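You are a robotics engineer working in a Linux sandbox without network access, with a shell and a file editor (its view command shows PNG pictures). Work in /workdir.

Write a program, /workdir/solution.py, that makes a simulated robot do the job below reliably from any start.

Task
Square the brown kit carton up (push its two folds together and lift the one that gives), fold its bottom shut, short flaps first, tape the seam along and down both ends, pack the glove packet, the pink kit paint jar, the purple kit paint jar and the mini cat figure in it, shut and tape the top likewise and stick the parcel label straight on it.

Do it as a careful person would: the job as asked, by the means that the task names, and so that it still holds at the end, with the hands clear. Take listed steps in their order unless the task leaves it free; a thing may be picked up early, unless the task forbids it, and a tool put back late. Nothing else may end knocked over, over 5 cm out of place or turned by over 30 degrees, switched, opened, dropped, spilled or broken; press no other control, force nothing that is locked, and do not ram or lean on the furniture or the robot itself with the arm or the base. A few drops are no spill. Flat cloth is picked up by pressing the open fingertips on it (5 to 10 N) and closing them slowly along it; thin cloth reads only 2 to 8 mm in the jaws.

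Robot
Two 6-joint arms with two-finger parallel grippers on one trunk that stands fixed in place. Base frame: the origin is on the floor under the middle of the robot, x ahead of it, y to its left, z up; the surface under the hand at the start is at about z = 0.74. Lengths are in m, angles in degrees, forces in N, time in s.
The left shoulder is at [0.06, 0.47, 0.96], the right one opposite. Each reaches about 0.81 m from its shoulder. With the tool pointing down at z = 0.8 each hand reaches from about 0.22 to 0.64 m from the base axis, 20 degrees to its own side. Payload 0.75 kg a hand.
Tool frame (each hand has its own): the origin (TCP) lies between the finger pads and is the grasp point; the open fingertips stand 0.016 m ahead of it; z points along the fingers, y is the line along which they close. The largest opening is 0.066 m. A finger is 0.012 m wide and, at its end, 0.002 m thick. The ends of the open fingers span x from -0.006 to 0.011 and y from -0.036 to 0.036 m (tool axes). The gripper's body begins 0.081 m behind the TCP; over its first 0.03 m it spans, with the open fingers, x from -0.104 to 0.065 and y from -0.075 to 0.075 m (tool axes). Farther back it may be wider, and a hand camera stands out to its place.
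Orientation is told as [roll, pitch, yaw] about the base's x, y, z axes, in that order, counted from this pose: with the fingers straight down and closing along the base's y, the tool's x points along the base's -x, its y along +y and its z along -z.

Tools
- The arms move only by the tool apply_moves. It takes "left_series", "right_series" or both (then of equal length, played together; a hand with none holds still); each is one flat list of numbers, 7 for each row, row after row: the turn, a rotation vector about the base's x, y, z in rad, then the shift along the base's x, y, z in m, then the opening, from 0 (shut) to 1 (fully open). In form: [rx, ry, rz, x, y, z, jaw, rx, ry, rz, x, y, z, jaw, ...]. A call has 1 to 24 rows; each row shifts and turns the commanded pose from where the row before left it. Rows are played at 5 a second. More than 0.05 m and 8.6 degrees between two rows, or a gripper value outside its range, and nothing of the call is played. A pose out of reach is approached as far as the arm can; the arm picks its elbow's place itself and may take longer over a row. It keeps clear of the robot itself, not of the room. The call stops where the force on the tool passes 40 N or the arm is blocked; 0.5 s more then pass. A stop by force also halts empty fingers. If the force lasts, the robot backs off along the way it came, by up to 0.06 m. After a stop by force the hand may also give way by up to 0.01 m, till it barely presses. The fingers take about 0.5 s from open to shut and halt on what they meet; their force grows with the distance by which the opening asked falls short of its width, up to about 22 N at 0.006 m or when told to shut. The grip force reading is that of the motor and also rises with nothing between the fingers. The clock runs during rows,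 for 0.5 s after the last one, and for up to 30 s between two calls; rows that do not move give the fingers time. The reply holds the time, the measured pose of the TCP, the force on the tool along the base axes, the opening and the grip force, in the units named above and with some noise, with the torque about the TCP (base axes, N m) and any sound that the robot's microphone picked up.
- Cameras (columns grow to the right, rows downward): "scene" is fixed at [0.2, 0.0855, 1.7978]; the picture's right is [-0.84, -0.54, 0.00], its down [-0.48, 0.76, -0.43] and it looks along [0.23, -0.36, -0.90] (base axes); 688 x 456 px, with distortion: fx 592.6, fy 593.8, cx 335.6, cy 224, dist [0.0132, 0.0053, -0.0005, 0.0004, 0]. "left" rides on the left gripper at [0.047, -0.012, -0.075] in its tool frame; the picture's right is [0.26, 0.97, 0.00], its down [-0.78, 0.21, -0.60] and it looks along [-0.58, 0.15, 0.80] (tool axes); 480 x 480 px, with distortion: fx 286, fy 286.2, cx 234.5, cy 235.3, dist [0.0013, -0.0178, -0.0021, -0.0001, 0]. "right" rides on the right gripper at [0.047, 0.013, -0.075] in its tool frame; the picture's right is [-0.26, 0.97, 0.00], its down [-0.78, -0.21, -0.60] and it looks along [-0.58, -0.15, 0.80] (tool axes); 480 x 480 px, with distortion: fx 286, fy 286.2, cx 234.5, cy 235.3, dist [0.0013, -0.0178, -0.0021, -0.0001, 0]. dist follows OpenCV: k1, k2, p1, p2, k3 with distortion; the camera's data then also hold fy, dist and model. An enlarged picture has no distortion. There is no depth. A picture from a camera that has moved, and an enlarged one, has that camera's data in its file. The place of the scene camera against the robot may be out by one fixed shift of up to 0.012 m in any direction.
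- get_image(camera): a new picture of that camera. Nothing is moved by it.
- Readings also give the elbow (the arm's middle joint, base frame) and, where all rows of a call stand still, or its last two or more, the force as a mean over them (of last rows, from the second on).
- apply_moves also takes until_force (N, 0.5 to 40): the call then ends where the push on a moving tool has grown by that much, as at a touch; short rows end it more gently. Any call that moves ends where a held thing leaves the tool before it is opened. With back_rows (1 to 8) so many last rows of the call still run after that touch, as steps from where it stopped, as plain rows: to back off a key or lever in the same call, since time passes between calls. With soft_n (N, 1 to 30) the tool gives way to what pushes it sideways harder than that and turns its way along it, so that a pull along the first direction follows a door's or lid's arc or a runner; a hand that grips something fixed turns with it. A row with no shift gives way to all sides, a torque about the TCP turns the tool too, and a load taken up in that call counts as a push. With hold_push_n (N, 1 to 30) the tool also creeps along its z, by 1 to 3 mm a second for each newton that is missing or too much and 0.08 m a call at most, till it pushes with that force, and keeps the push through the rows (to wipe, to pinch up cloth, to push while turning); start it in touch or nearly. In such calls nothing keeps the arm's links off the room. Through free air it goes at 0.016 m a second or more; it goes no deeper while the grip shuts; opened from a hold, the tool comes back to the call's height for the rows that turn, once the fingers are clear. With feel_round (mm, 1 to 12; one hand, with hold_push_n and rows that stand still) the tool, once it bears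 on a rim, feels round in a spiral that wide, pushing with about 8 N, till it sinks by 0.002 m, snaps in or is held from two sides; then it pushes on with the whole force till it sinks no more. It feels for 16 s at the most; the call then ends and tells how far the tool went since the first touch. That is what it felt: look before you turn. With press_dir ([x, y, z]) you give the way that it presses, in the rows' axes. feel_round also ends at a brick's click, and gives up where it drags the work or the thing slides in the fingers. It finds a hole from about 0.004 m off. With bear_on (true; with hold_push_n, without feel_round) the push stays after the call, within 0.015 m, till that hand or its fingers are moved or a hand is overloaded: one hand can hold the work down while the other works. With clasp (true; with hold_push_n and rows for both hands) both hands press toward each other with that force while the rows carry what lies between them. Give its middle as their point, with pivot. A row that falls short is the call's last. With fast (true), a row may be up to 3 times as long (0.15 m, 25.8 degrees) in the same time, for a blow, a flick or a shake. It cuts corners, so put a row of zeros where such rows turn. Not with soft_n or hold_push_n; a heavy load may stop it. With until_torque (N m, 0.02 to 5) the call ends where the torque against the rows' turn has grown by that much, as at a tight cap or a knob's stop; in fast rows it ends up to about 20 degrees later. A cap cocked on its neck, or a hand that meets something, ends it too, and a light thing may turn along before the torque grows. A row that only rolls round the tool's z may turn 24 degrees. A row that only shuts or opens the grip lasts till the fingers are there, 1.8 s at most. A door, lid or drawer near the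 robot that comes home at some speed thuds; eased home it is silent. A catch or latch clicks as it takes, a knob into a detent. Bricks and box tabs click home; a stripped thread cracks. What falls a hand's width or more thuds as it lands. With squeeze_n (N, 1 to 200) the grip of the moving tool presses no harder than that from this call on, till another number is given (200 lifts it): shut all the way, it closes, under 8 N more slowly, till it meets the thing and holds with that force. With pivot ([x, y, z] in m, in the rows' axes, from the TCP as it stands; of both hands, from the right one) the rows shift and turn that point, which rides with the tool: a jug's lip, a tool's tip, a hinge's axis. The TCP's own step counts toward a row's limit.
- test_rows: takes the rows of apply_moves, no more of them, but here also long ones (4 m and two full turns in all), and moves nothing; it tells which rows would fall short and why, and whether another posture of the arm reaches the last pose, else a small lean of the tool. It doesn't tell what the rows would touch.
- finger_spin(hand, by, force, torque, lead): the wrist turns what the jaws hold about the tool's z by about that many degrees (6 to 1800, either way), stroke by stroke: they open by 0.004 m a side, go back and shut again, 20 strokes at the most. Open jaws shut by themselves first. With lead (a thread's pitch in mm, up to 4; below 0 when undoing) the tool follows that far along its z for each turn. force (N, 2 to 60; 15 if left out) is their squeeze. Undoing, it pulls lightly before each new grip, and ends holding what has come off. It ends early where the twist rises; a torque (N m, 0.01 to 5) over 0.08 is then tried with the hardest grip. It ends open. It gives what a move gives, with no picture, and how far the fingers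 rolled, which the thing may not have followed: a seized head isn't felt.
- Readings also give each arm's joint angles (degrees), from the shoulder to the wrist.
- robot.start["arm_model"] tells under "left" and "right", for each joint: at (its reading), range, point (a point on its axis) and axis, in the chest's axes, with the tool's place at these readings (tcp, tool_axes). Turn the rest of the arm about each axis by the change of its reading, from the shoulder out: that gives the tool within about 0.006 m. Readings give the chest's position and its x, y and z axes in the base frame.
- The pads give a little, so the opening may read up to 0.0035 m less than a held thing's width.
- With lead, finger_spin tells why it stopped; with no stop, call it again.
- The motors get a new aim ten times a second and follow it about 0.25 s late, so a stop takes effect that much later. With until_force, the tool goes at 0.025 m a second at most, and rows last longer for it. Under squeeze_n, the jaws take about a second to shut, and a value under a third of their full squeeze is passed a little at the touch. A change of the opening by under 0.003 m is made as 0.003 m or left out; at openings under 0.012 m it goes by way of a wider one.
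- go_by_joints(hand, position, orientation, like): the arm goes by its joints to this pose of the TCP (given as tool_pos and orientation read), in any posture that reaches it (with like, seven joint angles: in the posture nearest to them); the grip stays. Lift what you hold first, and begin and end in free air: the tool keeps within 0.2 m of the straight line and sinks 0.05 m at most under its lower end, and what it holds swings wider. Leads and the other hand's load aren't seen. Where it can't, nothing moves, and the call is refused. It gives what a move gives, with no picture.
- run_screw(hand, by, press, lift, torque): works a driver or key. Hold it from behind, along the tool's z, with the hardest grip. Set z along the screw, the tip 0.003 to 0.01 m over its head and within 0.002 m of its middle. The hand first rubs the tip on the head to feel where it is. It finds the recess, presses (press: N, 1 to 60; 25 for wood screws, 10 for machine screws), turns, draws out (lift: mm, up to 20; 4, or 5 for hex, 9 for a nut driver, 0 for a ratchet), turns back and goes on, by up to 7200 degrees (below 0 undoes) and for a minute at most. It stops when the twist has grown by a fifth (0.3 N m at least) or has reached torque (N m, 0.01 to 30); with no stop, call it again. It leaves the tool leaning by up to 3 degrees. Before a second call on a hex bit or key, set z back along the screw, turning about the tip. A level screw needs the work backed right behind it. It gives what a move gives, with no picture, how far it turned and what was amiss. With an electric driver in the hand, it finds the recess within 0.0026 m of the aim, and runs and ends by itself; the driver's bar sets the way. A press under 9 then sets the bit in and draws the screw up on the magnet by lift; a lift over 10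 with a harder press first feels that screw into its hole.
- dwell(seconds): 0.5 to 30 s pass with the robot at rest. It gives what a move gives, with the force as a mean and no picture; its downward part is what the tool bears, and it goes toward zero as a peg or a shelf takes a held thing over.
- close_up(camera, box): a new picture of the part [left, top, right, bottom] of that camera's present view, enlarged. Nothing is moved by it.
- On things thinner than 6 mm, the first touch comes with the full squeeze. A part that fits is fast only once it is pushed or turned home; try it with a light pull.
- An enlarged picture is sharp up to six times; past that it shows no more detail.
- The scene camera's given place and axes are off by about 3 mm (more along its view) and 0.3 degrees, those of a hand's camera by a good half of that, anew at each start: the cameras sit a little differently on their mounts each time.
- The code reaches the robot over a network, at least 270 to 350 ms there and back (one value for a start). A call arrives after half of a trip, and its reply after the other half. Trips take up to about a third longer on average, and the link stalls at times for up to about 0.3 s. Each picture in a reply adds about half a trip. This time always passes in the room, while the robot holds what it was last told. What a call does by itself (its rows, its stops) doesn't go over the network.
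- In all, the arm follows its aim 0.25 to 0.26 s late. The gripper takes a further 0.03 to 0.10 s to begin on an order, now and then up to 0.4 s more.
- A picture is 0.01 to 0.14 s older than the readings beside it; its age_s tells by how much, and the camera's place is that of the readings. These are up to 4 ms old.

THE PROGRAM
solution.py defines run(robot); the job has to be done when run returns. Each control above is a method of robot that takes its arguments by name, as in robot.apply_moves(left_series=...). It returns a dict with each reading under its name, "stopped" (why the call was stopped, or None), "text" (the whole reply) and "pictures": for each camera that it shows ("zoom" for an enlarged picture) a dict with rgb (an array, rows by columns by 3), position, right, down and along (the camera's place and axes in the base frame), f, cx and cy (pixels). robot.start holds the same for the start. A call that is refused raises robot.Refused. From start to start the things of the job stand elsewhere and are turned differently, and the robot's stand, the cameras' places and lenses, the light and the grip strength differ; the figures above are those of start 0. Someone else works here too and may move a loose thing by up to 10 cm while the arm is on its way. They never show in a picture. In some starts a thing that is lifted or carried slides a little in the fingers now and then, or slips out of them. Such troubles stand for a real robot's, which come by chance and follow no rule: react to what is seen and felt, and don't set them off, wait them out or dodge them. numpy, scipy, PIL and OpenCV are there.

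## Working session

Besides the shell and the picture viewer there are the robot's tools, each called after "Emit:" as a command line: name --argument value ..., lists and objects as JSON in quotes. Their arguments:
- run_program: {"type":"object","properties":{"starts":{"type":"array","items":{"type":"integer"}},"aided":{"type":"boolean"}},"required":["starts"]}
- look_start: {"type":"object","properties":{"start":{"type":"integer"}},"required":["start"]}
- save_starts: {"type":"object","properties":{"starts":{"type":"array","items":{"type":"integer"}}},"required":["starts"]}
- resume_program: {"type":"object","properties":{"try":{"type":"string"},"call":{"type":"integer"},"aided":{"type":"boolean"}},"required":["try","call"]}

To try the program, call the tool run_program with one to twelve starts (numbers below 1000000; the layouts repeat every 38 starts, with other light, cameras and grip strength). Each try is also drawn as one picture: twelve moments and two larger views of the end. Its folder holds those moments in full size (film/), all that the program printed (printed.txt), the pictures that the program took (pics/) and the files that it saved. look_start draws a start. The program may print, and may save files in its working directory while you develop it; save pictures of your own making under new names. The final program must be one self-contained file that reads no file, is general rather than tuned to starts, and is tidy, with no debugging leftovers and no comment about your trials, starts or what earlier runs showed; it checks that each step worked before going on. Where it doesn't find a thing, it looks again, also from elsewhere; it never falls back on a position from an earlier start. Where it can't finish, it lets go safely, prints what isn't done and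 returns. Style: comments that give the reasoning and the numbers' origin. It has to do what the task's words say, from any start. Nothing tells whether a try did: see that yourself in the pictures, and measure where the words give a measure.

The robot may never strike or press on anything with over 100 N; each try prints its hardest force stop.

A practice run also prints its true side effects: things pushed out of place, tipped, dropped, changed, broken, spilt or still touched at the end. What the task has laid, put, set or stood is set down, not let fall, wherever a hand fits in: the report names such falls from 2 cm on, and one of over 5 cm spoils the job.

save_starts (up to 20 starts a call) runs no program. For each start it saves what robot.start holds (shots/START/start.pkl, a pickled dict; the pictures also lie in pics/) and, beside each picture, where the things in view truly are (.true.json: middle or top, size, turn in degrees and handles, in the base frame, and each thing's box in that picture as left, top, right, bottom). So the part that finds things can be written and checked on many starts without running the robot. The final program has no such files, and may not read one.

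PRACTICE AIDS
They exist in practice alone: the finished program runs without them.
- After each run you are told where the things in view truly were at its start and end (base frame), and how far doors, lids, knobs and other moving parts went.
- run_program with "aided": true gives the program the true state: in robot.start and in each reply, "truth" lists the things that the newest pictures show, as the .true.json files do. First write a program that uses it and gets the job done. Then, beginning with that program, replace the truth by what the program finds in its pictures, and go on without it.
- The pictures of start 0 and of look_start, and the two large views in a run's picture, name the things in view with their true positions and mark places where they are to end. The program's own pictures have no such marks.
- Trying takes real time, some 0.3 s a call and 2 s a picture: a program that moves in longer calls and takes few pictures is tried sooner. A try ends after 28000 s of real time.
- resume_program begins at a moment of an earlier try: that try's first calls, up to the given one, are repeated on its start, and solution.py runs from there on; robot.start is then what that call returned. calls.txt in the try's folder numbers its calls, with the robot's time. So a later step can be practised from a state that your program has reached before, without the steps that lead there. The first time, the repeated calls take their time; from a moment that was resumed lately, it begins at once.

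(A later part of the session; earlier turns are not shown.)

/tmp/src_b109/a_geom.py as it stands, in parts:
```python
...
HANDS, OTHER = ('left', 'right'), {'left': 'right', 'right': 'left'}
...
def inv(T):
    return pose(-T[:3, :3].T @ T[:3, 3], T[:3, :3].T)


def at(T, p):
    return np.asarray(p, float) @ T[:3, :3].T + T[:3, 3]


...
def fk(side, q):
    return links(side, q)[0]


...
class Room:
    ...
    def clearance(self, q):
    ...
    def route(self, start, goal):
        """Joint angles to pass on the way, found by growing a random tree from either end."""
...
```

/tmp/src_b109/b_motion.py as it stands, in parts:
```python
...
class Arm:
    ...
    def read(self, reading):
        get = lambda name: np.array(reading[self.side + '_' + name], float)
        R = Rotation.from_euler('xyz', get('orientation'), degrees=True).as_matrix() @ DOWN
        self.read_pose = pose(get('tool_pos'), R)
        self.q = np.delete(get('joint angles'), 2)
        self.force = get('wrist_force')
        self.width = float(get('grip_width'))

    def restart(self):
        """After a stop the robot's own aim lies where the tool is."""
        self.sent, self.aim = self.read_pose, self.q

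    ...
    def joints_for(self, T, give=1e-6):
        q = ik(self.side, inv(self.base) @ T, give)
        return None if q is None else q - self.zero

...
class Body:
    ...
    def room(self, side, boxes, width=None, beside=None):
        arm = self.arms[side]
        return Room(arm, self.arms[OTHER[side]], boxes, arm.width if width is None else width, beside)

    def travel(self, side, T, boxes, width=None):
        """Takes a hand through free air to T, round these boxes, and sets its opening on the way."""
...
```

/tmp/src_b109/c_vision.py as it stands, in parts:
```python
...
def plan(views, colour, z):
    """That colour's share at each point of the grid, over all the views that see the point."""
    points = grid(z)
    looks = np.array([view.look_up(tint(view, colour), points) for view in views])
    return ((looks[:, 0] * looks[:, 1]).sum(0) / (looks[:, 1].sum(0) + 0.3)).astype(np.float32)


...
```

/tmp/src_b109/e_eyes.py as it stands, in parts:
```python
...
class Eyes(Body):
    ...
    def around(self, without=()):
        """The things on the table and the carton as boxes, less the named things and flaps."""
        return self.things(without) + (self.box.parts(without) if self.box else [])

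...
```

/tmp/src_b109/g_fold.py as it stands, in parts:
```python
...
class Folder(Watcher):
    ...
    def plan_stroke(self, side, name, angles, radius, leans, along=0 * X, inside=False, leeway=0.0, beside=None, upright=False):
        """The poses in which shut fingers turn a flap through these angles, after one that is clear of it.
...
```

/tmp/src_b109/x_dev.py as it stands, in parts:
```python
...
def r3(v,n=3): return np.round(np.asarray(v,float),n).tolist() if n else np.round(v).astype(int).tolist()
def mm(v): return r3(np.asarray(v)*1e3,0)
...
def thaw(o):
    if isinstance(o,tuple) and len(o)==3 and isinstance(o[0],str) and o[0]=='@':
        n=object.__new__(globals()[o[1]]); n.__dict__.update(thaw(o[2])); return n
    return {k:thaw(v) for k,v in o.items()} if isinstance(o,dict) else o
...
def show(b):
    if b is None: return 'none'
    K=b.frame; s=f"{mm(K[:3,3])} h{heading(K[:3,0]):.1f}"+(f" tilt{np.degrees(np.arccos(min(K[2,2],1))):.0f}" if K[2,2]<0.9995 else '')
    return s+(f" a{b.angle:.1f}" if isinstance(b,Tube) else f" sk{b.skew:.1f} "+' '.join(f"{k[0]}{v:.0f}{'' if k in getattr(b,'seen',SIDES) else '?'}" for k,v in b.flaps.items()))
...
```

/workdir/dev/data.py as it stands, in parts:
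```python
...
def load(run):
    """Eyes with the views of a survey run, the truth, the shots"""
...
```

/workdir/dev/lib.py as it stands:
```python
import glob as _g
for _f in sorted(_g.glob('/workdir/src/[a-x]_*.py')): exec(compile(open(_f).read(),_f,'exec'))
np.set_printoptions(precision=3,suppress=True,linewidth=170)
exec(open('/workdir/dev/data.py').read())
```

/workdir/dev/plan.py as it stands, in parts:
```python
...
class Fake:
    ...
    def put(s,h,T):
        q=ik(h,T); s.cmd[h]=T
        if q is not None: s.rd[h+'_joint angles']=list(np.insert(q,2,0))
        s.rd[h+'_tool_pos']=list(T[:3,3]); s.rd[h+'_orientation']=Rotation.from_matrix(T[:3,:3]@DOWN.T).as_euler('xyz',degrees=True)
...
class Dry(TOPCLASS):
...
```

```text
truly, parts that move: brown kit carton left bottom flap turns from 90 (shut) to 0 (open) degrees: 0 at the start, 0 to 155.2 on the way, 93.8 at the end; brown kit carton left wall turns from 90 (shut) to 0 (open) degrees: 2 at the start, 2 to 135 on the way, 88.3 at the end; brown kit carton front bottom flap turns from 90 (shut) to 0 (open) degrees: 0 at the start, -1.4 to 90.7 on the way, 90.4 at the end; brown kit carton left top flap turns from 90 (shut) to 0 (open) degrees: 0 at the start, 0 to 0 on the way, 0 at the end; brown kit carton front top flap turns from 90 (shut) to 0 (open) degrees: 0 at the start, -4 to 1.7 on the way, 0.4 at the end; brown kit carton back bottom flap turns from 90 (shut) to 0 (open) degrees: 0 at the start, -9.6 to 90.5 on the way, 90.3 at the end; brown kit carton back wall turns from 90 (shut) to 0 (open) degrees: 178 at the start, 45 to 178 on the way, 91.7 at the end; brown kit carton back top flap turns from 90 (shut) to 0 (open) degrees: 0 at the start, 0 to 9.1 on the way, 1 at the end

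start 18: the program ran to its end; ended at 86 s after 39 calls; force stops 0; side effects: none; picture: runs/109_start18/film.png
truly, at the start (base frame, m): brown kit carton middle [0.472, -0.206, 0.742], turned -78.0 degrees; glove packet middle [0.349, 0.324, 0.753], turned -36.0 degrees; brown kit carton inside top [0.428, -0.215, 0.818], turned -78.0 degrees; kit paint jar middle [0.342, 0.198, 0.765], turned 164.0 degrees; kit paint jar middle [0.354, -0.02, 0.765], turned 60.0 degrees; mini cat figure middle [0.475, 0.011, 0.778], turned 127.0 degrees; parcel label middle [0.574, 0.144, 0.815], turned -88.0 degrees; label feeder middle [0.6, 0.146, 0.777], turned -88.0 degrees; brown kit carton left bottom flap middle [0.381, -0.19, 0.748], turned to 0.0 degrees (shut 90.0, open 0.0); brown kit carton front bottom flap middle [0.385, -0.225, 0.742], turned to 0.1 degrees (shut 90.0, open 0.0); brown kit carton left wall middle [0.464, -0.172, 0.748], turned to 2.0 degrees (shut 90.0, open 0.0); brown kit carton back bottom flap middle [0.416, -0.371, 0.751], turned to 0.0 degrees (shut 90.0, open 0.0); brown kit carton left top flap middle [0.547, -0.154, 0.748], turned to 0.0 degrees (shut 90.0, open 0.0); brown kit carton front top flap middle [0.559, -0.188, 0.742], turned to 0.0 degrees (shut 90.0, open 0.0); brown kit carton back wall middle [0.503, -0.353, 0.751], turned to 178.0 degrees (shut 90.0, open 0.0); brown kit carton back top flap middle [0.59, -0.334, 0.751], turned to 0.0 degrees (shut 90.0, open 0.0)
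truly, at the end (base frame, m): brown kit carton middle [0.472, -0.206, 0.742], turned -78.0 degrees; glove packet middle [0.349, 0.324, 0.753], turned -36.0 degrees; brown kit carton inside top [0.428, -0.215, 0.818], turned -78.0 degrees; kit paint jar middle [0.342, 0.198, 0.765], turned 164.0 degrees; kit paint jar middle [0.354, -0.02, 0.765], turned 60.0 degrees; mini cat figure middle [0.475, 0.011, 0.778], turned 127.0 degrees; parcel label middle [0.574, 0.144, 0.815], turned -88.0 degrees; label feeder middle [0.6, 0.146, 0.777], turned -88.0 degrees; brown kit carton left top flap middle [0.547, -0.154, 0.748], turned to 0.0 degrees (shut 90.0, open 0.0); brown kit carton left wall middle [0.464, -0.172, 0.748], turned to 2.0 degrees (shut 90.0, open 0.0); brown kit carton front top flap middle [0.559, -0.188, 0.742], turned to 0.0 degrees (shut 90.0, open 0.0); brown kit carton left bottom flap middle [0.381, -0.19, 0.748], turned to 0.0 degrees (shut 90.0, open 0.0); brown kit carton front bottom flap middle [0.385, -0.225, 0.742], turned to 0.1 degrees (shut 90.0, open 0.0); brown kit carton back bottom flap middle [0.416, -0.371, 0.751], turned to 0.0 degrees (shut 90.0, open 0.0); leaflet middle [0.776, -0.165, 0.873], turned -88.0 degrees; red tape gun middle [0.471, -0.529, 0.769], turned -1.0 degrees
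truly, parts that move: brown kit carton left bottom flap turns from 90 (shut) to 0 (open) degrees: 0 at the start, 0 to 0 on the way, 0 at the end; brown kit carton front bottom flap turns from 90 (shut) to 0 (open) degrees: 0.1 at the start, 0.1 to 0.1 on the way, 0.1 at the end; brown kit carton left wall turns from 90 (shut) to 0 (open) degrees: 2 at the start, 2 to 2 on the way, 2 at the end; brown kit carton back bottom flap turns from 90 (shut) to 0 (open) degrees: 0 at the start, 0 to 0 on the way, 0 at the end; brown kit carton left top flap turns from 90 (shut) to 0 (open) degrees: 0 at the start, 0 to 0 on the way, 0 at the end; brown kit carton front top flap turns from 90 (shut) to 0 (open) degrees: 0 at the start, 0 to 0 on the way, 0 at the end; brown kit carton back wall turns from 90 (shut) to 0 (open) degrees: 178 at the start, 178 to 178 on the way, 178 at the end; brown kit carton back top flap turns from 90 (shut) to 0 (open) degrees: 0 at the start, 0 to 0 on the way, 0 at the end
```

```bash
cd /workdir; for d in runs/109_start*; do echo "$(basename $d) $(tail -1 $d/cks.txt) | $(grep -E 'TROUBLE|ERROR' $d/log.txt | cut -c1-170)"; done
```

```text
109_start0 shut_bottom 304 551 | TROUBLE seal_bottom Trouble('the tape does not hold') seal_bottom>seal>tape_end>insist 
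109_start1 shut_bottom 301 567 | TROUBLE seal_bottom Trouble('the long flaps do not fold') seal_bottom>seal>insist 
109_start13 flip 617 1058 | TROUBLE fill Trouble('the carton is not to be seen as it should stand') fill>insist>find_box>find_box 
109_start15 stick_label 1363 2514 | 
109_start16 swivel 509 925 | TROUBLE flip Trouble('the left hand finds no free way') flip>travel>route 
109_start18 survey 35 68 | TROUBLE clear_table Trouble('the left hand cannot reach [0.47 0.01 0.85]') clear_table>carry>carry>pick>move>move 
109_start2 shut_bottom 245 482 | TROUBLE seal_bottom Trouble('the tape does not hold') seal_bottom>seal>tape_end>insist 
109_start5 flip 531 948 | TROUBLE fill Trouble('the long flaps do not hang outward') fill>insist 
109_start7 stick_label 1118 2014 | 
109_start9 square_up 311 551 | TROUBLE shut_bottom Trouble('a short bottom flap does not stay shut') shut_bottom>insist 
```

```bash
cd /workdir; for s in 0 2 7; do echo "== $s"; sed -n '/shut_bott/,$p' runs/109_start$s/log.txt | cut -c1-210; done
```

```text
== 0
274 shut_bott [337,-66] h91.9 sk2.7 n108 f1 l1 r0 ERR[2,3],0.1 n~100
304 shut_bott [340,-66] h91.9 sk2.6 n95 f96 l1 r-0 n~100
312 place_box [356,-116] h124.9 sk2.6 n95 f93 l1 r-1 n~100
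354 seal [349,-126] h127.1 sk2.2 n95 f91 l53 r53 n~100
359 check tape ok [4, 5, 1]
367 !!  row 1 (right ): the held thing left the tool seal>tape_end>insist>take_gun
372 check tape ok [4, 6, 3]
382 sight 0.79 droop 2.8 true 4.7
431 tape  F -38,-24,-3,17 S -81,-63,-46,-28,-10,15,24,49,66,83,100 | lat,rot [-1, 0] [11, 4]
433 !!  row 4 (right ): the held thing left the tool seal>tape_end>insist>return_gun>travel
433 RETRY Trying again, as the tape gun has slipped out of the fingers. step>return_gun>check_gun
437 tape_end [348,-125] h126.8 sk2.4 n95 f91 l90 r90 n~100
482 AGAIN tape gun [683, -542, 769] ?
482 RETRY Trying again, as the right hand cannot reach [ 0.71 -0.63  0.83]. step>take_gun>travel
483 tape_end [348,-125] h126.8 sk2.4 n95 f91 l90 r90 n~100
483 RETRY Trying again, as the right hand cannot reach [ 0.71 -0.63  0.83]. step>take_gun>travel
484 tape_end [348,-125] h126.8 sk2.4 n95 f91 l90 r90 n~100
484 RETRY Trying again, as the right hand cannot reach [ 0.71 -0.63  0.83]. step>take_gun>travel
485 tape_end [348,-125] h126.8 sk2.4 n95 f91 l90 r90 n~100
TROUBLE seal_bottom Trouble('the tape does not hold') seal_bottom>seal>tape_end>insist 
== 2
215 shut_bott [336,-78] h91.1 sk2.7 n106 f1 l1 r0
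245 shut_bott [338,-78] h91.3 sk2.6 n96 f97 l1 r-0
253 place_box [360,-115] h124.7 sk2.6 n96 f90 l1 r-2 f~96
294 seal [343,-124] h124.1 sk2.6 n96 f91 l53 r53 n~101 f~96 moved[-10,-4],-1
307 sight 0.75 droop 1.3 true 3.4
358 tape  F -31,-17,4,24 S -81,-63,-46,-28,-10,7,24,41,66,92 | lat,rot [-3, -1] [6, 6]
367 tape_end [348,-127] h123.8 sk2.6 n96 f91 l90 r90 n~101
367 NO TAPE SEEN
377 NO TAPE SEEN
380 sight 0.77 droop 1.3 true 3.5
430 tape  F -24,-17,4,24 S -81,-63,-46,-28,-10,7,24,41,66,92 | lat,rot [-5, -1] [6, 6]
440 tape_end [353,-132] h124.0 sk2.6 n96 f91 l90 r90 n~101
440 NO TAPE SEEN
450 NO TAPE SEEN
453 sight 0.78 droop 1.7 true 3.8
504 tape  F -31,-17,4,24 S -81,-63,-46,-28,-10,7,24,41,58,92 | lat,rot [-6, -1] [8, 6]
513 tape_end [358,-137] h124.0 sk2.6 n96 f92 l90 r90 n~101
513 NO TAPE SEEN
523 NO TAPE SEEN
526 sight 0.78 droop 2.5 true 4.2
579 tape  F -31,-17,4 S -99,-81,-63,-46,-28,-10,7,24,41,58,83 | lat,rot [-2, -1] [7, 6]
588 tape_end [361,-142] h124.2 sk2.6 n96 f92 l90 r90 n~101
588 NO TAPE SEEN
TROUBLE seal_bottom Trouble('the tape does not hold') seal_bottom>seal>tape_end>insist 
== 7
301 shut_bott [354,-64] h91.0 sk2.7 n105 f1 l-2 r-0
329 shut_bott [356,-66] h90.4 sk2.6 n94 f95 l-1 r-1 n~103
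339 place_box [376,-111] h124.9 sk2.5 n94 f90 l-1 r-1 n~103 f~97
379 seal [377,-111] h125.6 sk2.3 n94 f90 l53 r53 n~103 f~97
394 sight 0.78 droop 2.5 true 3.6
446 tape  F -38,-24,-3 S -99,-81,-63,-46,-28,-10,15,32,49,66,92 | lat,rot [-3, -1] [9, 2]
455 tape_end [379,-110] h126.2 sk2.6 n94 f91 l90 r90 n~103 f~97
469 place_box [379,-114] h-8.5 sk2.6 n91 f94 l90 r90 n~103
484 place_box [379,-116] h36.7 sk2.6 n90 f94 l90 r90 n~103
498 place_box [379,-113] h82.6 sk2.6 n90 f94 l90 r90 n~103
511 place_box [379,-113] h126.9 sk2.5 n90 f94 l90 r90 n~103
527 sight 0.78 droop 0.5 true 2.4
580 tape  F -31,-17,4,24 S -90,-72,-54,-37,-19,7,24,41,58,75 | lat,rot [-3, -1] [9, 5]
590 tape_end [383,-117] h126.7 sk2.5 n91 f94 l90 r90 n~103
605 swivel [382,-119] h178.5 sk2.5 n91 f94 l90 r90 n~103
623 flip [404,-119] h178.1 sk-2.6 n-0 f1 l-1 r1 moved[11,1],-1
641 fill [404,-140] h179.6 sk-2.6 n-0 f1 l-0 r-1 moved[-1,-24],1
658 fill [402,-132] h179.8 sk-2.6 n-0 f1 l-62 r-57 moved[-2,9],0
673 place_box [342,-34] h90.9 sk-2.6 n-1 f-0 l-62 r-57
762 in box [('glove', [-46, -15, -85], 89, 0), ('kit p', [2, 45, -76], 82, 0), ('kit p', [1, -46, -76], 58, 0), ('mini ', [3, -3, -63], 7, 0)]
778 place_box [376,-114] h124.7 sk-2.6 n-1 f0 l-62 r-57
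827 shut_top [385,-119] h128.9 sk-2.6 n95 f90 l-57 r-57 moved[8,-4],4
880 seal [385,-120] h129.4 sk-2.6 n95 f90 l43 r51
897 sight 0.79 droop 3.0 true 4.4
946 tape  F -52 snap-38,-38,-31,-10 S -99,-81,-63,-46,-28,-10,7,32,49,66 | lat,rot [-4, -1] [5, 2]
956 tape_end [385,-121] h129.7 sk-2.6 n95 f91 l90 r90
969 place_box [376,-112] h-5.2 sk-2.6 n91 f95 l90 r90
985 place_box [392,-107] h20.0 sk-2.6 n91 f95 l90 r90 moved[14,8],-19
1001 place_box [378,-111] h72.1 sk-2.6 n91 f94 l90 r90
1017 place_box [379,-113] h125.7 sk-2.6 n91 f94 l90 r90
1034 sight 0.79 droop 2.8 true 4.6
1083 tape  F -52 snap-31,-31,-24,-3 S -99,-90,-72,-54,-37,-19,7,24,41,58,75,92 | lat,rot [-5, -1] [8, 4]
1094 tape_end [380,-115] h125.7 sk-2.6 n91 f94 l90 r90
1118 stick_lab [381,-116] h125.5 sk-2.6 n90 f94 l90 r90
1118 LABEL ([0, -27, 2], 0, 0)
```

View /workdir/runs/109_start7/film.png

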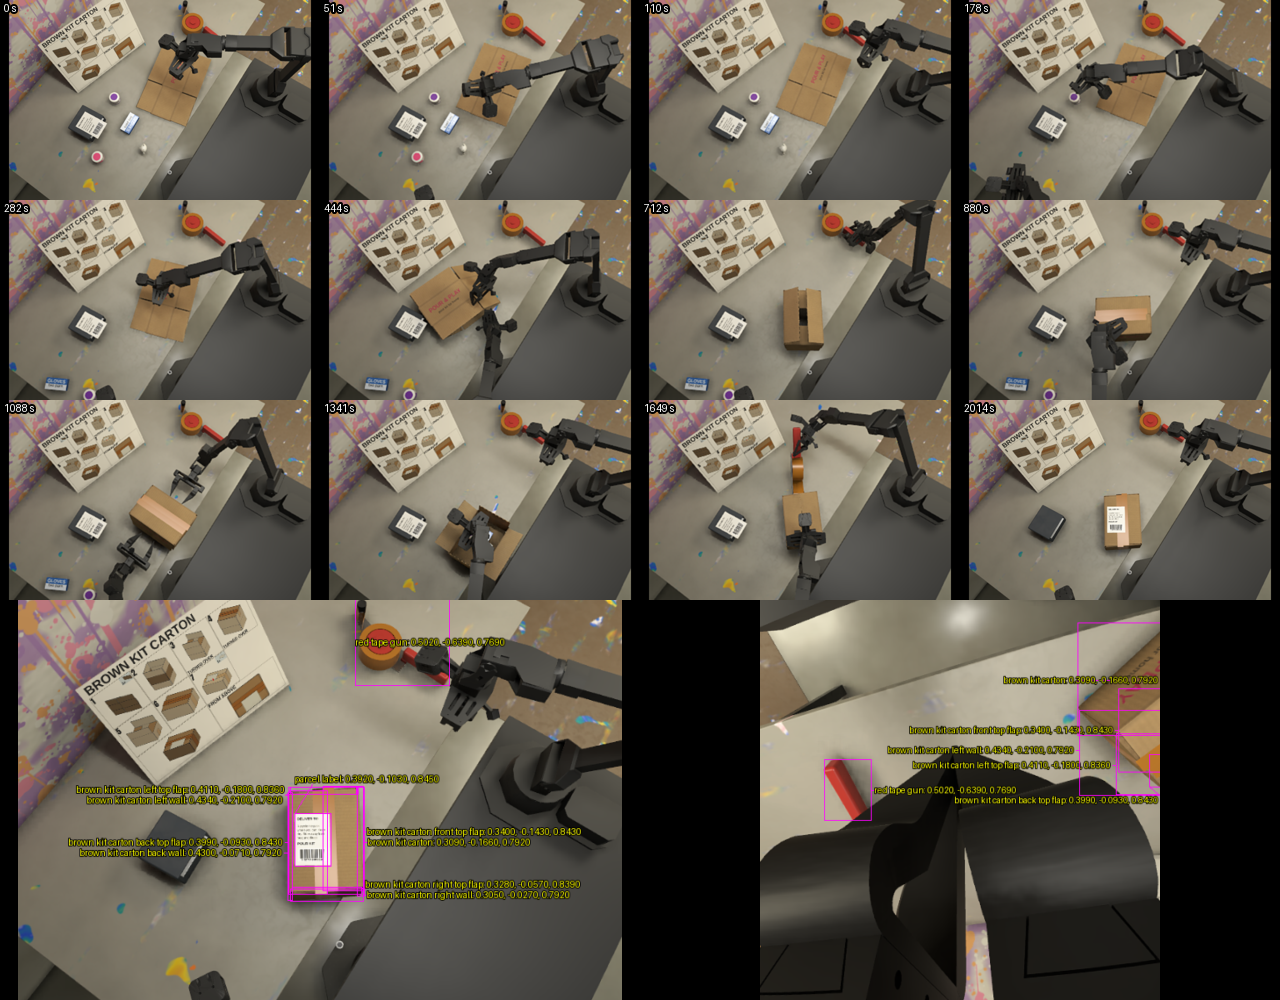

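```bash
cd /workdir; for s in 1 9 5 13 16 15; do echo "== $s"; sed -n '/shut_bott/,$p' runs/109_start$s/log.txt | cut -c1-190 | grep -v "sight\|place_box.*l90" ; done; cat runs/109_start18/log.txt | cut -c1-200
```

```text
== 1
269 shut_bott [322,-68] h91.9 sk2.6 n89? f1 l-1 r0 ERR[7,4],-1.2 moved[-13,9],-0
301 shut_bott [332,-67] h92.3 sk2.6 n78 f94 l-1 r0 ERR[7,1],-0.7 n~89
312 place_box [356,-113] h124.8 sk2.5 n78 f90 l-1 r-0 ERR[4,-3],-1.0 n~89 f~96
312 best seal>insist>fold_long>plan_stroke left [0.0, -40.0, 335.0, -0.6] 2
358 seal [430,-68] h125.1 sk0.1 n79 f90 l6? r8 ERR[4,-1],-0.9 n~89 f~96 moved[70,48],1
368 place_box [363,-111] h124.9 sk0.8 n78 f90 l7 r9 ERR[4,-2],-0.9 n~89 f~96
368 best seal>insist>fold_long>plan_stroke left [0.0, -40.0, -20.0, -0.6] 2
368 best seal>insist>fold_long>pinch>prefer left [44.0, 12.0, 1.0] 3
413 seal [432,-69] h127.8 sk0.4 n79 f90 l7? r11 ERR[5,-1],-1.0 n~89 f~96 moved[73,49],4
424 place_box [356,-115] h125.0 sk0.4 n79 f90 l8 r11 ERR[4,-1],-1.0 n~89 f~96
424 best seal>insist>fold_long>plan_stroke left [0.0, -40.0, 335.0, -0.6] 1
469 seal [419,-77] h127.1 sk0.2 n79 f90 l8 r10 ERR[5,-1],-0.9 n~89 f~96 moved[67,45],3
TROUBLE seal_bottom Trouble('the long flaps do not fold') seal_bottom>seal>insist 
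== 9
360 shut_bott [326,-62] h91.8 sk3.6 n-1 f1 l-1 r0 n~70 moved[-10,16],-0
388 shut_bott [326,-26] h93.6 sk5.9 n-2 f1 l-1 r0 n~71 moved[0,37],2
417 shut_bott [324,13] h94.7 sk9.4 n-2 f1 l-1 r0 ERR[0,8],-0.2 n~70 f~-4 moved[-2,36],1
TROUBLE shut_bottom Trouble('a short bottom flap does not stay shut') shut_bottom>insist 
== 5
207 shut_bott [339,-69] h90.9 sk2.7 n104 f1 l1 r0
235 shut_bott [338,-69] h91.3 sk2.6 n93 f92 l1 r-0 n~100
244 place_box [357,-115] h125.0 sk2.6 n93 f92 l1 r-1 n~100
282 seal [353,-121] h125.3 sk1.7 n93 f92 l53 r53 n~100
343 tape  F -38,-24,-3 S -99,-81,-63,-46,-28,-10,15,24,49,66,83,100 | lat,rot [-4, 0] [8, 2]
352 tape_end [353,-121] h125.7 sk1.9 n93 f92 l90 r90 n~100
493 tape  F -31,-17,4 S -99,-90,-72,-54,-37,-19,7,24,41,58,75,100 | lat,rot [-2, 0] [9, 5]
499 !!  row 1 (right ) at 40 N  seal>tape_end>insist>return_gun>grip
503 tape_end [362,-111] h125.8 sk1.9 n92 f93 l90 r90 n~100
516 swivel [381,-122] h176.0 sk1.9 n92 f93 l90 r90 n~100
531 flip [399,-121] h175.2 sk-1.9 n0 f-0 l-0 r0
550 fill [394,-248] h174.4 sk-1.9 n0 f-0 l0 r-1 moved[-6,-128],-1
550 RETRY Trying again, as the left hand has no room. splay>plan_stroke>best>best
551 fill [394,-248] h174.4 sk-1.9 n0 f-0 l0 r-1
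551 RETRY Trying again, as the left hand has no room. splay>plan_stroke>best>best
552 fill [394,-248] h174.4 sk-1.9 n0 f-0 l0 r-1
TROUBLE fill Trouble('the long flaps do not hang outward') fill>insist 
== 13
200 shut_bott [336,-54] h89.8 sk2.6 n101 f1 l-1 r0 moved[1,9],-2
232 shut_bott [338,-52] h90.4 sk2.6 n92 f95 l-1 r-0 n~103
240 place_box [356,-112] h124.6 sk0.3 n92 f93 l-1 r-2 n~103
282 seal [353,-114] h126.3 sk2.0 n92 f93 l53 r54 n~103
350 tape  F
350 RETRY Trying again, as the tape does not stick to the end of the carton. step>tape>tape>tape_up
365 tape_end [349,-94] h120.1 sk2.6 n92 f93 l53 r54 n~103 l~90 r~90 moved[-3,20],-6
368 check tape ok [4, 0, 2]
428 tape  F -31,-17,-3 S -99,-81,-63,-46,-28,-10,15,24,49,66,92 | lat,rot [-3, -1] [6, 3]
438 tape_end [351,-95] h120.0 sk2.5 n92 f93 l90 r90 n~103
562 tape  F -24,-10,11 S -99,-90,-72,-54,-37,-19,-2,15,32,58,75 | lat,rot [-4, -1] [5, 6]
572 tape_end [361,-120] h122.3 sk2.5 n93 f92 l90 r90 n~103
586 swivel [381,-118] h151.7 sk2.6 n93 f92 l90 r90 n~103
601 swivel [379,-120] h-179.8 sk2.6 n93 f92 l90 r90 n~103
617 flip [395,-118] h179.2 sk-2.6 n-0 f1 l-0 r1
638 fill [399,-79] h-179.2 sk-2.6 n-0 f1 l-1 r1 ERR[-4,-38],-1.6 l~-55 r~-54 moved[4,38],2
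TROUBLE fill Trouble('the carton is not to be seen as it should stand') fill>insist>find_box>find_box 
== 16
210 shut_bott [338,-74] h90.3 sk2.7 n105 f1 l1? r-0
237 shut_bott [337,-75] h90.1 sk2.6 n94 f96 l2? r1 n~102
246 place_box [361,-115] h124.9 sk2.6 n94 f94 l1? r2 n~102
285 seal [348,-126] h125.2 sk1.6 n94 f91 l53 r54 n~102 f~98 moved[-8,-4],0
344 tape  F -38,-31,-10,10 S -81,-63,-46,-28,-10,15,32,49,66,83,100 | lat,rot [-4, -1] [8, 2]
353 tape_end [348,-125] h125.3 sk1.7 n94 f92 l90 r90 n~102 f~98
473 tape  F -31,-24,-3,17 S -81,-72,-46,-37,-10,7,24,41,58,75,92 | lat,rot [-3, 0] [4, 4]
482 tape_end [359,-118] h123.6 sk1.7 n91 f94 l90? r90 n~102
496 swivel [358,-117] h157.5 sk1.7 n91 f94 l90 r90 n~102
509 swivel [360,-121] h-168.4 sk1.7 n91 f94 l90 r90 n~102
TROUBLE flip Trouble('the left hand finds no free way') flip>travel>route 
== 15
279 shut_bott [335,-62] h91.0 sk2.6 n100 f1 l-2 r-0
309 shut_bott [329,-63] h91.2 sk2.6 n91 f93 l-1 r1 n~100
317 place_box [358,-113] h125.3 sk1.3 n91 f90 l-1 r-0 n~100
356 seal [358,-114] h126.8 sk2.6 n91 f90 l51 r53 n~100
419 tape  F -38,-24,-3 S -99,-81,-63,-46,-28,-10,15,32,49,66,92 | lat,rot [-5, -1] [8, 3]
430 tape_end [360,-115] h126.9 sk2.5 n91 f90 l90 r90 n~100
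587 tape  F -24,-10,11,31 S -90,-72,-54,-37,-19,7,24,41,58,75 | lat,rot [-2, -1] [9, 6]
597 tape_end [363,-111] h125.3 sk2.5 n90 f91 l90 r90 n~100
613 swivel [379,-117] h178.2 sk2.5 n90 f91 l90 r90 n~100
628 flip [391,-116] h177.0 sk-2.5 n0 f1 l-1 r1
646 fill [392,-112] h177.0 sk-2.6 n0 f1 l-60 r-58
663 place_box [325,-37] h91.8 sk-2.6 n-1 f2 l-60 r-58
797 AGAIN purple jar [381, -27, 765] [10, -3]
797 carry left purp False [373, -37, 768] lean 16
816 in box [('glove', [-49, -6, -85], 86, 0), ('kit p', [1, 51, -77], -25, 0), ('kit p', [13, -45, -78], 84, 88), ('mini ', [3, -4, -63], 3, 0)]
831 place_box [361,-113] h124.8 sk-2.6 n-1 f1 l-60 r-58
882 shut_top [362,-116] h126.8 sk-2.6 n93 f92 l-56 r-58
934 seal [361,-119] h128.1 sk-2.6 n92 f90 l44 r50
999 tape  F -52 snap-31,-31,-24,-3,17 S -81,-63,-46,-28,-10,15,32,49,66,83,100 | lat,rot [-5, -1] [4, 5]
1009 tape_end [360,-118] h127.9 sk-2.6 n92 f90 l90 r90
1114 RETRY Trying again, as the carton cannot be brought to its place. step>place_box>insist
1115 tape_end [369,-110] h6.1 sk-2.6 n90 f92 l90 r90
1216 RETRY Trying again, as the carton cannot be brought to its place. step>place_box>insist
1217 tape_end [372,-109] h15.8 sk-2.6 n90 f92 l90 r90
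1329 tape  F -52,-38 snap-31,-31,-17,4 S -99,-81,-63,-46,-28,-19,7,24,41,58,75,100 | lat,rot [-2, 0] [10, 5]
1339 tape_end [364,-109] h123.6 sk-2.6 n90 f92 l90 r90
1363 stick_lab [365,-109] h123.5 sk-2.6 n90 f92 l90 r90
1363 LABEL ([-3, -27, 2], 0, 0)
flat [445, -97, 740] h-78.0 a2.0 gauge [-4, 2, 0] -0.0 edges 0.220 0.472 labe[1, -1, 0] tape[0, 2, 2] pink[0, -1] purp[0, -1] glov[1, -1, 0] cat [-1, -2, -7]
TROUBLE clear_table Trouble('the left hand cannot reach [0.47 0.01 0.85]') clear_table>carry>carry>pick>move>move 
```

```bash
cd /workdir; for s in 5 13 7; do echo "== $s"; grep "splay" runs/109_start$s/moves.txt | sed 's/fill>insist>splay>//; s/, /,/g; s/w0.0//g' | cut -c1-120 | head -20; done
```

```text
== 5
537 bend>trace L[-3,4,-17] R[0,1,-2] [400,-167,844] h175.4 sk-1.9 n0 f-0 l0 r0
538 bend>trace L[-3,5,-15] R[-1,0,-3] [400,-167,844] h175.4 sk-1.9 n0 f-0 l0 r0
539 bend>trace L[-4,5,-16] R[1,2,0] [399,-178,851] h175.5 tilt6 sk-1.9 n0 f-0 l0 r-0
540 bend>trace L[-2,7,-16] R[0,-1,-1] [398,-197,860] h175.4 tilt15 sk-1.9 n0 f-0 l0 r-1
541 bend>trace L[-1,8,-10] R[0,-2,-2] [397,-206,863] h175.5 tilt19 sk-1.9 n0 f-0 l0 r-1
542 bend>trace L[-5,6,-11] R[-2,-1,-1] [396,-209,864] h175.5 tilt21 sk-1.9 n0 f-0 l0 r-1
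543 bend>trace L[-4,7,-11] R[-1,0,-1] [397,-209,864] h175.4 tilt21 sk-1.9 n0 f-0 l0 r-1
545 unbend L[-2,4,-10] R[0,-1,-1] [394,-248,844] h174.5 sk-1.9 n0 f-0 l0 r-1
546 unbend>back_off L[-4,3,-16] R[-1,0,-2] [394,-248,844] h174.5 sk-1.9 n0 f-0 l0 r-1
== 13
622 bend>trace L[2,2,-7] R[-2,0,2] [398,-86,845] h179.6 sk-2.6 n-0 f1 l0 r2
623 bend>trace L[1,2,-7] R[-1,0,3] [398,-76,850] h179.9 tilt4 sk-2.6 n-0 f1 l-0 r2
624 bend>trace L[1,2,-6] R[-1,-1,2] [398,-61,857] h179.9 tilt12 sk-2.6 n-0 f1 l-0 r2
625 bend>trace L[1,3,-6] R[-1,-1,1] [398,-45,863] h179.9 tilt19 sk-2.6 n-0 f1 l-0 r2
626 bend>trace L[1,3,-2] R[-2,-1,1] [398,-34,866] h179.9 tilt24 sk-2.6 n-0 f1 l-1 r1
627 bend>trace L[0,3,-3] R[-3,-2,2] [398,-24,867] h179.7 tilt29 sk-2.6 n-0 f1 l-1 r1
628 bend>trace L[-1,4,-5] R[-4,-2,0] [398,-23,867] h179.8 tilt29 sk-2.6 n-0 f1 l-1 r1
630 unbend L[1,3,0] R[-2,-2,2] [399,-79,844] h-179.2 sk-2.6 n-0 f1 l-1 r1
631 unbend>back_off L[1,1,-7] R[-2,-2,1] [399,-79,844] h-179.2 sk-2.6 n-0 f1 l-1 r1
== 7
629 bend>trace L[-9,9,-40] R[-1,0,0] [405,-151,844] h178.9 sk-2.6 n-0 f1 l-0 r1
630 bend>trace L[-10,7,-39] R[0,1,0] [405,-154,845] h179.0 sk-2.6 n-0 f1 l-0 r-0
631 bend>trace L[-11,7,-39] R[2,0,1] [404,-170,854] h179.1 tilt9 sk-2.6 n-0 f1 l-0 r-0
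632 bend>trace L[-10,10,-37] R[1,-2,1] [404,-188,862] h179.1 tilt18 sk-2.6 n-0 f1 l-0 r-1
633 bend>trace L[-10,10,-34] R[2,-2,1] [403,-191,867] h180.0 tilt28 sk-2.6 n-0 f1 l-0 r-1
634 bend>trace L[-11,11,-34] R[0,-1,-1] [403,-196,868] h-179.9 tilt31 sk-2.6 n-0 f1 l-0 r-1
635 bend>trace L[-11,10,-35] R[0,-1,-2] [403,-197,868] h-179.9 tilt31 sk-2.6 n-0 f1 l-0 r-1
637 unbend L[-9,8,-34] R[1,-1,0] [404,-140,844] h179.6 sk-2.6 n-0 f1 l-0 r-1
638 unbend>back_off L[-9,6,-38] R[2,-2,-1] [404,-140,844] h179.6 sk-2.6 n-0 f1 l-0 r-1
646 bend>trace L[0,-2,-1] R[0,5,3] [403,-132,844] h178.5 sk-2.6 n-0 f1 l-10 r-10
647 bend>trace L[-3,-4,-1] R[-1,8,4] [402,-132,844] h178.9 sk-2.6 n-0 f1 l-25 r-27
648 bend>trace L[-4,-4,-2] R[0,7,4] [403,-132,844] h179.1 sk-2.6 n-0 f1 l-41 r-45
649 bend>trace L[-3,-5,6] R[2,4,3] [403,-132,844] h179.0 sk-2.6 n-0 f1 l-52 r-65
650 bend>trace L[2,-2,6] R[3,0,3] [403,-132,844] h179.0 sk-2.6 n-0 f1 l-80 r-81
651 bend>trace L[5,0,5] R[5,-2,3] [403,-131,844] h179.2 sk-2.6 n-0 f1 l-102 r-96
652 bend>trace L[7,3,3] R[4,-3,0] [402,-131,844] h179.0 sk-2.6 n-0 f1 l-103 r-98
654 unbend L[0,1,-2] R[4,-1,2] [402,-132,844] h179.8 sk-2.6 n-0 f1 l-62 r-57
655 unbend>back_off L[2,0,-9] R[5,0,2] [402,-132,844] h179.8 sk-2.6 n-0 f1 l-62 r-57
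```

```bash
cd /workdir; cat >> dev/plan.py <<'EOF'
def from_ck(run,name):
    b=Dry(int(run.split('start')[1])%38); st=thaw(pickle.load(open(f'/workdir/runs/{run}/ck_{name}.pkl','rb')))
    for k in ('box','places','front','left_edge','homes'): setattr(b,k,st[k])
    for h in HANDS:
        a=b.arms[h]; s=st['arms'][h]; a.zero,a.base=s.zero,s.base; b.robot.put(h,fk(h,s.aim)); b.robot.rd[h+'_grip_width']=s.width; a.read(b.robot.rd); a.restart(); a.jaw=s.jaw
    return b
EOF
cat > /tmp/q1.py <<'EOF'
exec(open('/workdir/dev/plan.py').read())
for run in ('109_start5','109_start13','109_start7','109_start15'):
    b=from_ck(run,'flip'); st={}
    print(run,show(b.box))
    for side in HANDS:
        st[side]=b.plan_stroke(side, side, [0, -20, -40, -60, -80, -98], 0.06, (15, 20), inside=True, beside=st.get('left'))
        print(side,r3(b.way,1),b.notes[-1],'tip',mm(at(inv(b.box.frame)@st[side][0],(0.003,0,0.016))),'z',r3((inv(b.box.frame)@st[side][0])[:3,2],2))
    for side in HANDS:
        a=b.arms[side]; R=b.room(side,b.around(),a.width); q=a.joints_for(st[side][0]); print('  ',side,'w',a.width,'clear',mm(R.clearance(q)),mm(b.room(side,b.around(),0).clearance(q)),len(R.route(a.aim,q)),r3(q,0)); b.travel(side,st[side][0],b.around(),0)
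EOF
python3 /tmp/q1.py; sed -n 531,538p runs/109_start5/calls.txt
```

```text
109_start5 [400, -120, 845] h175.0 sk-2.0 n-2 f2 l1 r0
left [10.0, -15.0, 225.0, 0.0] plan_s.l30 tip [3, -50, 60] z [-0.24, 0.41, -0.88]
right [10.0, 0.0, 270.0, 0.0] plan_s.r30 tip [-3, 50, 60] z [0.0, -0.42, -0.91]
   left w 0.0598 clear -1 0 1 [56, 42, 57, 5, 53, 0]
   right w 0.0605 clear -1 5 1 [33, 13, 105, 25, 47, 28]
109_start13 [396, -117, 845] h179.2 sk-2.1 n-1 f2 l-2 r1
left [10.0, -15.0, 225.0, 0.0] plan_s.l30 tip [3, -50, 60] z [-0.24, 0.41, -0.88]
right [10.0, 0.0, 270.0, 0.0] plan_s.r30 tip [-3, 50, 60] z [-0.0, -0.42, -0.91]
   left w 0.0595 clear -2 3 1 [57, 40, 61, 6, 49, 9]
   right w 0.0606 clear 0 4 1 [33, 15, 103, 22, 50, 18]
109_start7 [405, -116, 845] h178.2 sk-2.1 n0 f2 l2 r0
left [10.0, -15.0, 225.0, 0.0] plan_s.l30 tip [3, -50, 60] z [-0.24, 0.41, -0.88]
right [10.0, 0.0, 270.0, 0.0] plan_s.r30 tip [-3, 50, 60] z [-0.0, -0.42, -0.91]
   left w 0.0601 clear -1 -1 1 [56, 40, 60, 5, 54, 7]
   right w 0.0601 clear -1 5 1 [32, 15, 101, 23, 56, 18]
109_start15 [390, -117, 845] h177.1 sk-2.4 n2 f1 l-0 r2
left [10.0, -15.0, 225.0, 0.0] plan_s.l30 tip [3, -50, 60] z [-0.24, 0.41, -0.88]
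right [10.0, 0.0, 270.0, 0.0] plan_s.r30 tip [-3, 50, 60] z [-0.0, -0.42, -0.91]
   left w 0.0601 clear -1 2 1 [56, 38, 63, 8, 52, 7]
   right w 0.0596 clear 0 3 1 [32, 13, 105, 29, 50, 21]
531 948.1 s close_up
532 952.5 s apply_moves
533 954.9 s apply_moves
534 956.0 s apply_moves
535 957.0 s apply_moves
536 958.0 s apply_moves
537 959.7 s apply_moves
538 961.3 s apply_moves
```

```bash
cd /workdir; f(){ awk -v a=$2 -v b=$3 '$1>=a && $1<=b' runs/$1/moves.txt | sed -E 's/^([0-9]+) [a-z_>]*>([a-z_]+>[a-z_]+) /\1 \2 /; s/, /,/g; s/w0.0//g' | cut -c1-125; }; f 109_start9 312 360; echo; f 109_start1 232 269; grep '!!' runs/109_start{1,9}/log.txt | cut -c1-150
```

```text
314 stand_up>pinch L[4,-6,30] R[-1,0,-2]w40.0 [543,-167,818] h66.3 tilt90 sk-6.6 n0? f0 l0? r0
317 stand_up>drag L[4,-5,31] R[1,1,-7]w2.3 [331,-69,924] h91.1 tilt4 sk6.5 n0 f2 l-1 r0
318 stand_up>lower L[4,-5,31] R[3,0,-2]w2.3 [334,-70,924] h90.9 tilt4 sk6.5 n0 f2 l0 r0
319 stand_up>lower L[4,-5,31] R[4,-1,0]w2.3 [334,-70,924] h90.9 tilt4 sk6.5 n0 f2 l0 r0
324 bend>trace L[7,-3,28] R[4,-2,0]w2.3 [335,-71,924] h90.8 tilt4 sk6.5 n0 f2 l0 r0
325 bend>trace L[8,-4,29] R[4,-2,0]w2.3 [335,-71,924] h90.9 tilt5 sk6.5 n0 f2 l0 r0
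326 bend>trace L[8,-3,29] R[4,-2,0]w2.3 [335,-71,924] h90.9 tilt5 sk6.5 n0 f2 l0 r0
327 bend>trace L[9,-4,31] R[4,-2,0]w2.3 [335,-71,924] h90.8 tilt5 sk6.5 n0 f2 l0 r0
328 bend>trace L[10,-4,33] R[4,-2,0]w2.3 [335,-71,924] h90.8 tilt5 sk6.5 n0 f2 l0 r0
329 bend>trace L[10,-6,37] R[4,-2,0]w2.3 [335,-74,922] h90.6 tilt3 sk3.9 n1 f2 l-0 r0
330 bend>trace L[8,-8,49] R[4,-2,-1]w2.3 [335,-75,918] h89.9 sk2.4 n4 f2 l-2 r0
331 bend>trace L[9,-10,60] R[4,-2,-2]w2.3 [336,-75,918] h89.4 sk1.9 n5 f2 l-2 r0
332 bend>trace L[9,-10,61] R[4,-2,-2]w2.3 [336,-75,918] h89.3 sk1.8 n5 f2 l-2 r0
334 fold>unbend L[10,-5,27] R[4,-2,-1]w2.3 [335,-76,922] h90.5 tilt3 sk1.6 n1 f2 l0 r0
335 unbend>back_off L[10,-6,27] R[4,-2,-1]w2.3 [335,-76,922] h90.3 tilt3 sk1.6 n1 f2 l0 r0
340 bend>trace L[4,-3,32] R[4,-2,-1]w2.3 [335,-76,921] h90.4 tilt3 sk1.6 n1 f2 l0 r0
341 bend>trace L[3,-2,32] R[4,-2,-1]w2.3 [335,-74,921] h90.3 tilt3 sk2.6 n1 f2 l0 r0
342 bend>trace L[4,-3,33] R[4,-2,-1]w2.3 [335,-73,921] h90.4 tilt3 sk3.8 n1 f2 l0 r0
343 bend>trace L[4,-2,34] R[3,-2,-2]w2.3 [335,-73,921] h90.4 tilt3 sk3.8 n1 f2 l0 r0
344 bend>trace L[4,-3,33] R[3,-2,-2]w2.3 [334,-73,921] h90.4 tilt3 sk3.8 n1 f2 l0 r0
345 bend>trace L[4,-3,33] R[3,-2,-2]w2.3 [334,-73,921] h90.4 tilt3 sk3.8 n1 f2 l0 r0
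346 bend>trace L[5,-3,34] R[3,-2,-2]w2.3 [334,-73,921] h90.4 tilt3 sk3.8 n1 f1 l0 r0
347 bend>trace L[5,-4,34] R[3,-2,-2]w2.3 [334,-73,921] h90.4 tilt3 sk3.8 n1 f1 l0 r0
348 bend>trace L[4,-6,38] R[3,-2,-2]w2.3 [334,-74,919] h90.6 tilt2 sk2.9 n1 f1 l-1 r0
349 bend>trace L[3,-8,43] R[3,-1,-3]w2.3 [335,-74,916] h90.1 sk2.6 n1 f1 l-3 r0
350 bend>trace L[4,-9,48] R[3,-1,-3]w2.3 [334,-74,916] h90.0 sk2.6 n-0 f1 l-3 r0
351 bend>trace L[5,-11,54] R[3,-1,-3]w2.3 [334,-74,916] h90.0 sk2.5 n-4 f1 l-3 r0
352 bend>trace L[5,-10,53] R[3,-1,-3]w2.3 [334,-74,916] h90.0 sk2.5 n-5 f1 l-3 r0
354 fold>unbend L[5,-5,28] R[3,-1,-2]w2.3 [334,-72,920] h90.1 tilt3 sk3.6 n-1 f1 l-1 r0
355 unbend>back_off L[5,-6,29] R[3,-1,-2]w2.3 [334,-72,920] h90.1 tilt3 sk3.6 n-1 f1 l-1 r0
357 let_go>back_off L[4,-7,32] R[-1,3,-12]w40.4 [323,-73,917] h90.1 sk3.6 n-1 f1 l-1 r0

235 bend>trace L[4,-1,13] R[-2,7,5]w2.5 [332,-66,916] h92.0 sk8.0 n3 f2 l-2 r0
236 bend>trace L[7,2,16] R[-2,7,6]w2.5 [332,-78,916] h91.9 sk-1.5 n12 f2 l-2 r0
237 bend>trace L[8,3,18] R[-2,7,6]w2.5 [332,-85,916] h91.9 sk-6.5 n25 f2 l-2 r0
238 bend>trace L[8,2,19] R[-2,7,6]w2.5 [332,-84,915] h92.0 sk-6.2 n43 f2 l-3 r0
239 bend>trace L[10,0,20] R[-2,6,6]w2.5 [332,-83,915] h92.0 sk-4.4 n59 f2 l-3 r0
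240 bend>trace L[11,-1,20] R[-2,6,6]w2.5 [332,-81,915] h91.9 sk-3.1 n74 f1 l-3 r0
241 bend>trace L[12,-3,22] R[-2,6,6]w2.5 [332,-80,915] h91.9 sk-2.4 n89 f1 l-3 r0
242 bend>trace L[10,-5,23] R[-2,6,6]w2.5 [332,-74,915] h91.9 sk2.4 n97 f1 l-3 r0
243 bend>trace L[9,-5,19] R[-2,6,6]w2.5 [332,-73,915] h91.9 sk2.6 n101 f1 l-3 r0
245 fold>unbend L[6,-3,10] R[-2,6,6]w2.5 [332,-75,915] h91.9 sk1.0 n59 f1 l-3 r0
246 unbend>back_off L[4,-4,9] R[-2,6,6]w2.5 [332,-75,915] h91.9 sk1.0 n59 f1 l-3 r0
251 bend>trace L[1,-2,24] R[-2,6,6]w2.5 [332,-75,915] h91.9 sk1.0 n59 f1 l-3 r0
252 bend>trace L[0,0,24] R[-2,6,6]w2.5 [332,-75,915] h91.9 sk1.0 n59 f1 l-3 r0
253 bend>trace L[2,-1,26] R[-2,6,6]w2.5 [332,-77,915] h91.9 sk-0.2 n64 f1 l-3 r0
254 bend>trace L[2,-1,28] R[-2,6,6]w2.5 [332,-75,915] h91.9 sk1.2 n69 f1 l-3 r0
255 bend>trace L[1,-1,28] R[-2,6,6]w2.5 [332,-75,915] h91.9 sk1.1 n77 f1 l-3 r0
256 bend>trace L[1,-3,29] R[-2,6,6]w2.5 [332,-76,915] h91.9 sk0.7 n87 f1 l-3 r0
257 bend>trace L[1,-5,29] R[-2,6,6]w2.5 [332,-74,915] h91.9 sk1.8 n101 f1 l-3 r0
258 bend>trace L[0,-10,36] R[-2,6,6]w2.5 [332,-73,915] h92.0 tilt2 sk2.7 n106 f1 l-3 r0
259 bend>trace L[-1,-13,36] R[-4,7,5]w2.5 [330,-71,915] h91.0 sk2.8 n114 f1 l-3 r0
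260 bend>trace L[-3,-17,36] R[-7,11,5]w2.5 [326,-65,915] h89.8 sk3.1 n125 f1 l-3 r0
261 bend>trace L[-5,-16,32] R[-8,12,5]w2.5 [326,-64,915] h89.7 tilt2 sk3.4 n130 f1 l-3 r0
263 fold>unbend L[2,0,19] R[-6,11,5]w2.5 [327,-66,915] h90.4 sk2.5 n79 f1 l-3 r0
264 unbend>back_off L[2,-3,18] R[-6,11,5]w2.5 [327,-67,915] h90.7 sk2.5 n79 f1 l-3 r0
266 let_go>back_off L[2,-4,21] R[-2,5,-6]w40.3 [323,-67,915] h91.8 tilt2 sk2.6 n79 f1 l-1 r0
runs/109_start1/log.txt:139 !!  row 1 (right ) at 40 N  square_up>insist>lift_fold>feel_table>lower
runs/109_start9/log.txt:205 !!  row 1 (right ) at 42 N  square_up>insist>lift_fold>feel_table>lower
runs/109_start9/log.txt:225 !!  row 2 (right ) at 40 N  square_up>insist>lift_fold>trace
```

```bash
cd /workdir; f(){ awk -v a=$2 -v b=$3 '$1>=a && $1<=b' runs/$1/moves.txt | sed -E 's/^([0-9]+) [a-z_>]*>([a-z_]+>[a-z_]+) /\1 \2 /; s/, /,/g; s/w0.0//g; s/ sk.*//' | cut -c1-125; }; awk '$1>=1009 && $1<=1290' runs/109_start15/log.txt | grep place_box | cut -c1-100 | sed 's/sk2.6\|sk-2.6//; s/n9.*r90//' | paste - - ; f 109_start15 1022 1054; grep -h "place_box.*l90" runs/109_start{5,13,16}/log.txt | grep moved | cut -c1-100
```

```text
1024 place_box [361,-110] h-7.6  	1039 place_box [367,-109] h-3.9   moved[5,6],-41
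1054 place_box [370,-109] h-0.1   moved[8,6],-39	1069 place_box [370,-110] h1.2   moved[8,5],-41
1084 place_box [372,-110] h2.3   moved[10,5],-40	1100 place_box [372,-109] h2.7   moved[10,6],-40
1114 place_box [369,-110] h6.1   moved[7,5],-37	1114 RETRY Trying again, as the carton cannot be brought to its place. step>place_box>insist
1130 place_box [368,-109] h7.8   moved[6,6],-38	1144 place_box [367,-109] h8.9   moved[5,6],-38
1159 place_box [368,-110] h10.0   moved[6,5],-38	1173 place_box [366,-109] h11.4   moved[4,6],-37
1187 place_box [367,-109] h12.4   moved[5,6],-37	1201 place_box [371,-110] h14.2   moved[9,5],-36
1216 place_box [372,-109] h15.8   moved[10,6],-35	1216 RETRY Trying again, as the carton cannot be brought to its place. step>place_box>insist
1232 place_box [365,-111] h66.1   moved[3,4],-4	1247 place_box [360,-110] h96.2  
1262 place_box [364,-109] h123.5  	
1030 slide_box>slide L[-3,0,-2] R[0,1,0] [361,-110,844] h-7.6
1031 slide>lower L[-3,-1,0] R[-1,0,-2] [361,-110,844] h-7.6
1032 slide>lower L[-1,-3,9] R[0,1,4] [361,-110,844] h-7.6
1033 slide>lower L[-1,-2,9] R[0,1,6] [361,-110,844] h-7.5
1034 slide_box>slide L[10,1,10] R[-1,4,6] [367,-109,844] h-3.9
1035 slide_box>slide L[10,1,10] R[-2,7,7] [367,-109,844] h-3.9
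1036 slide_box>slide L[-1,1,-8] R[0,1,-1] [367,-109,844] h-3.9
1045 slide_box>slide L[-1,1,1] R[0,1,1] [367,-109,844] h-3.9
1046 slide>lower L[-1,0,1] R[0,1,2] [367,-109,844] h-3.9
1047 slide>lower L[1,-2,12] R[0,1,3] [367,-109,844] h-3.9
1048 slide>lower L[2,-1,11] R[1,2,8] [367,-109,844] h-3.9
1049 slide_box>slide L[11,1,12] R[0,3,8] [370,-109,844] h-0.5
1050 slide_box>slide L[14,2,12] R[-1,5,8] [370,-109,844] h-0.1
1051 slide_box>slide L[2,0,-5] R[1,0,1] [369,-109,844] h-0.1
382 place_box [363,-110] h20.3 sk2.0 n92 f93 l90 r90 n~100 moved[3,5],-15
397 place_box [395,-102] h48.2 sk1.9 n92 f93 l90 r90 n~100 moved[35,13],-25
465 place_box [355,-117] h-144.7 sk2.5 n93 f92 l90 r90 n~103 moved[-5,-2],4
```

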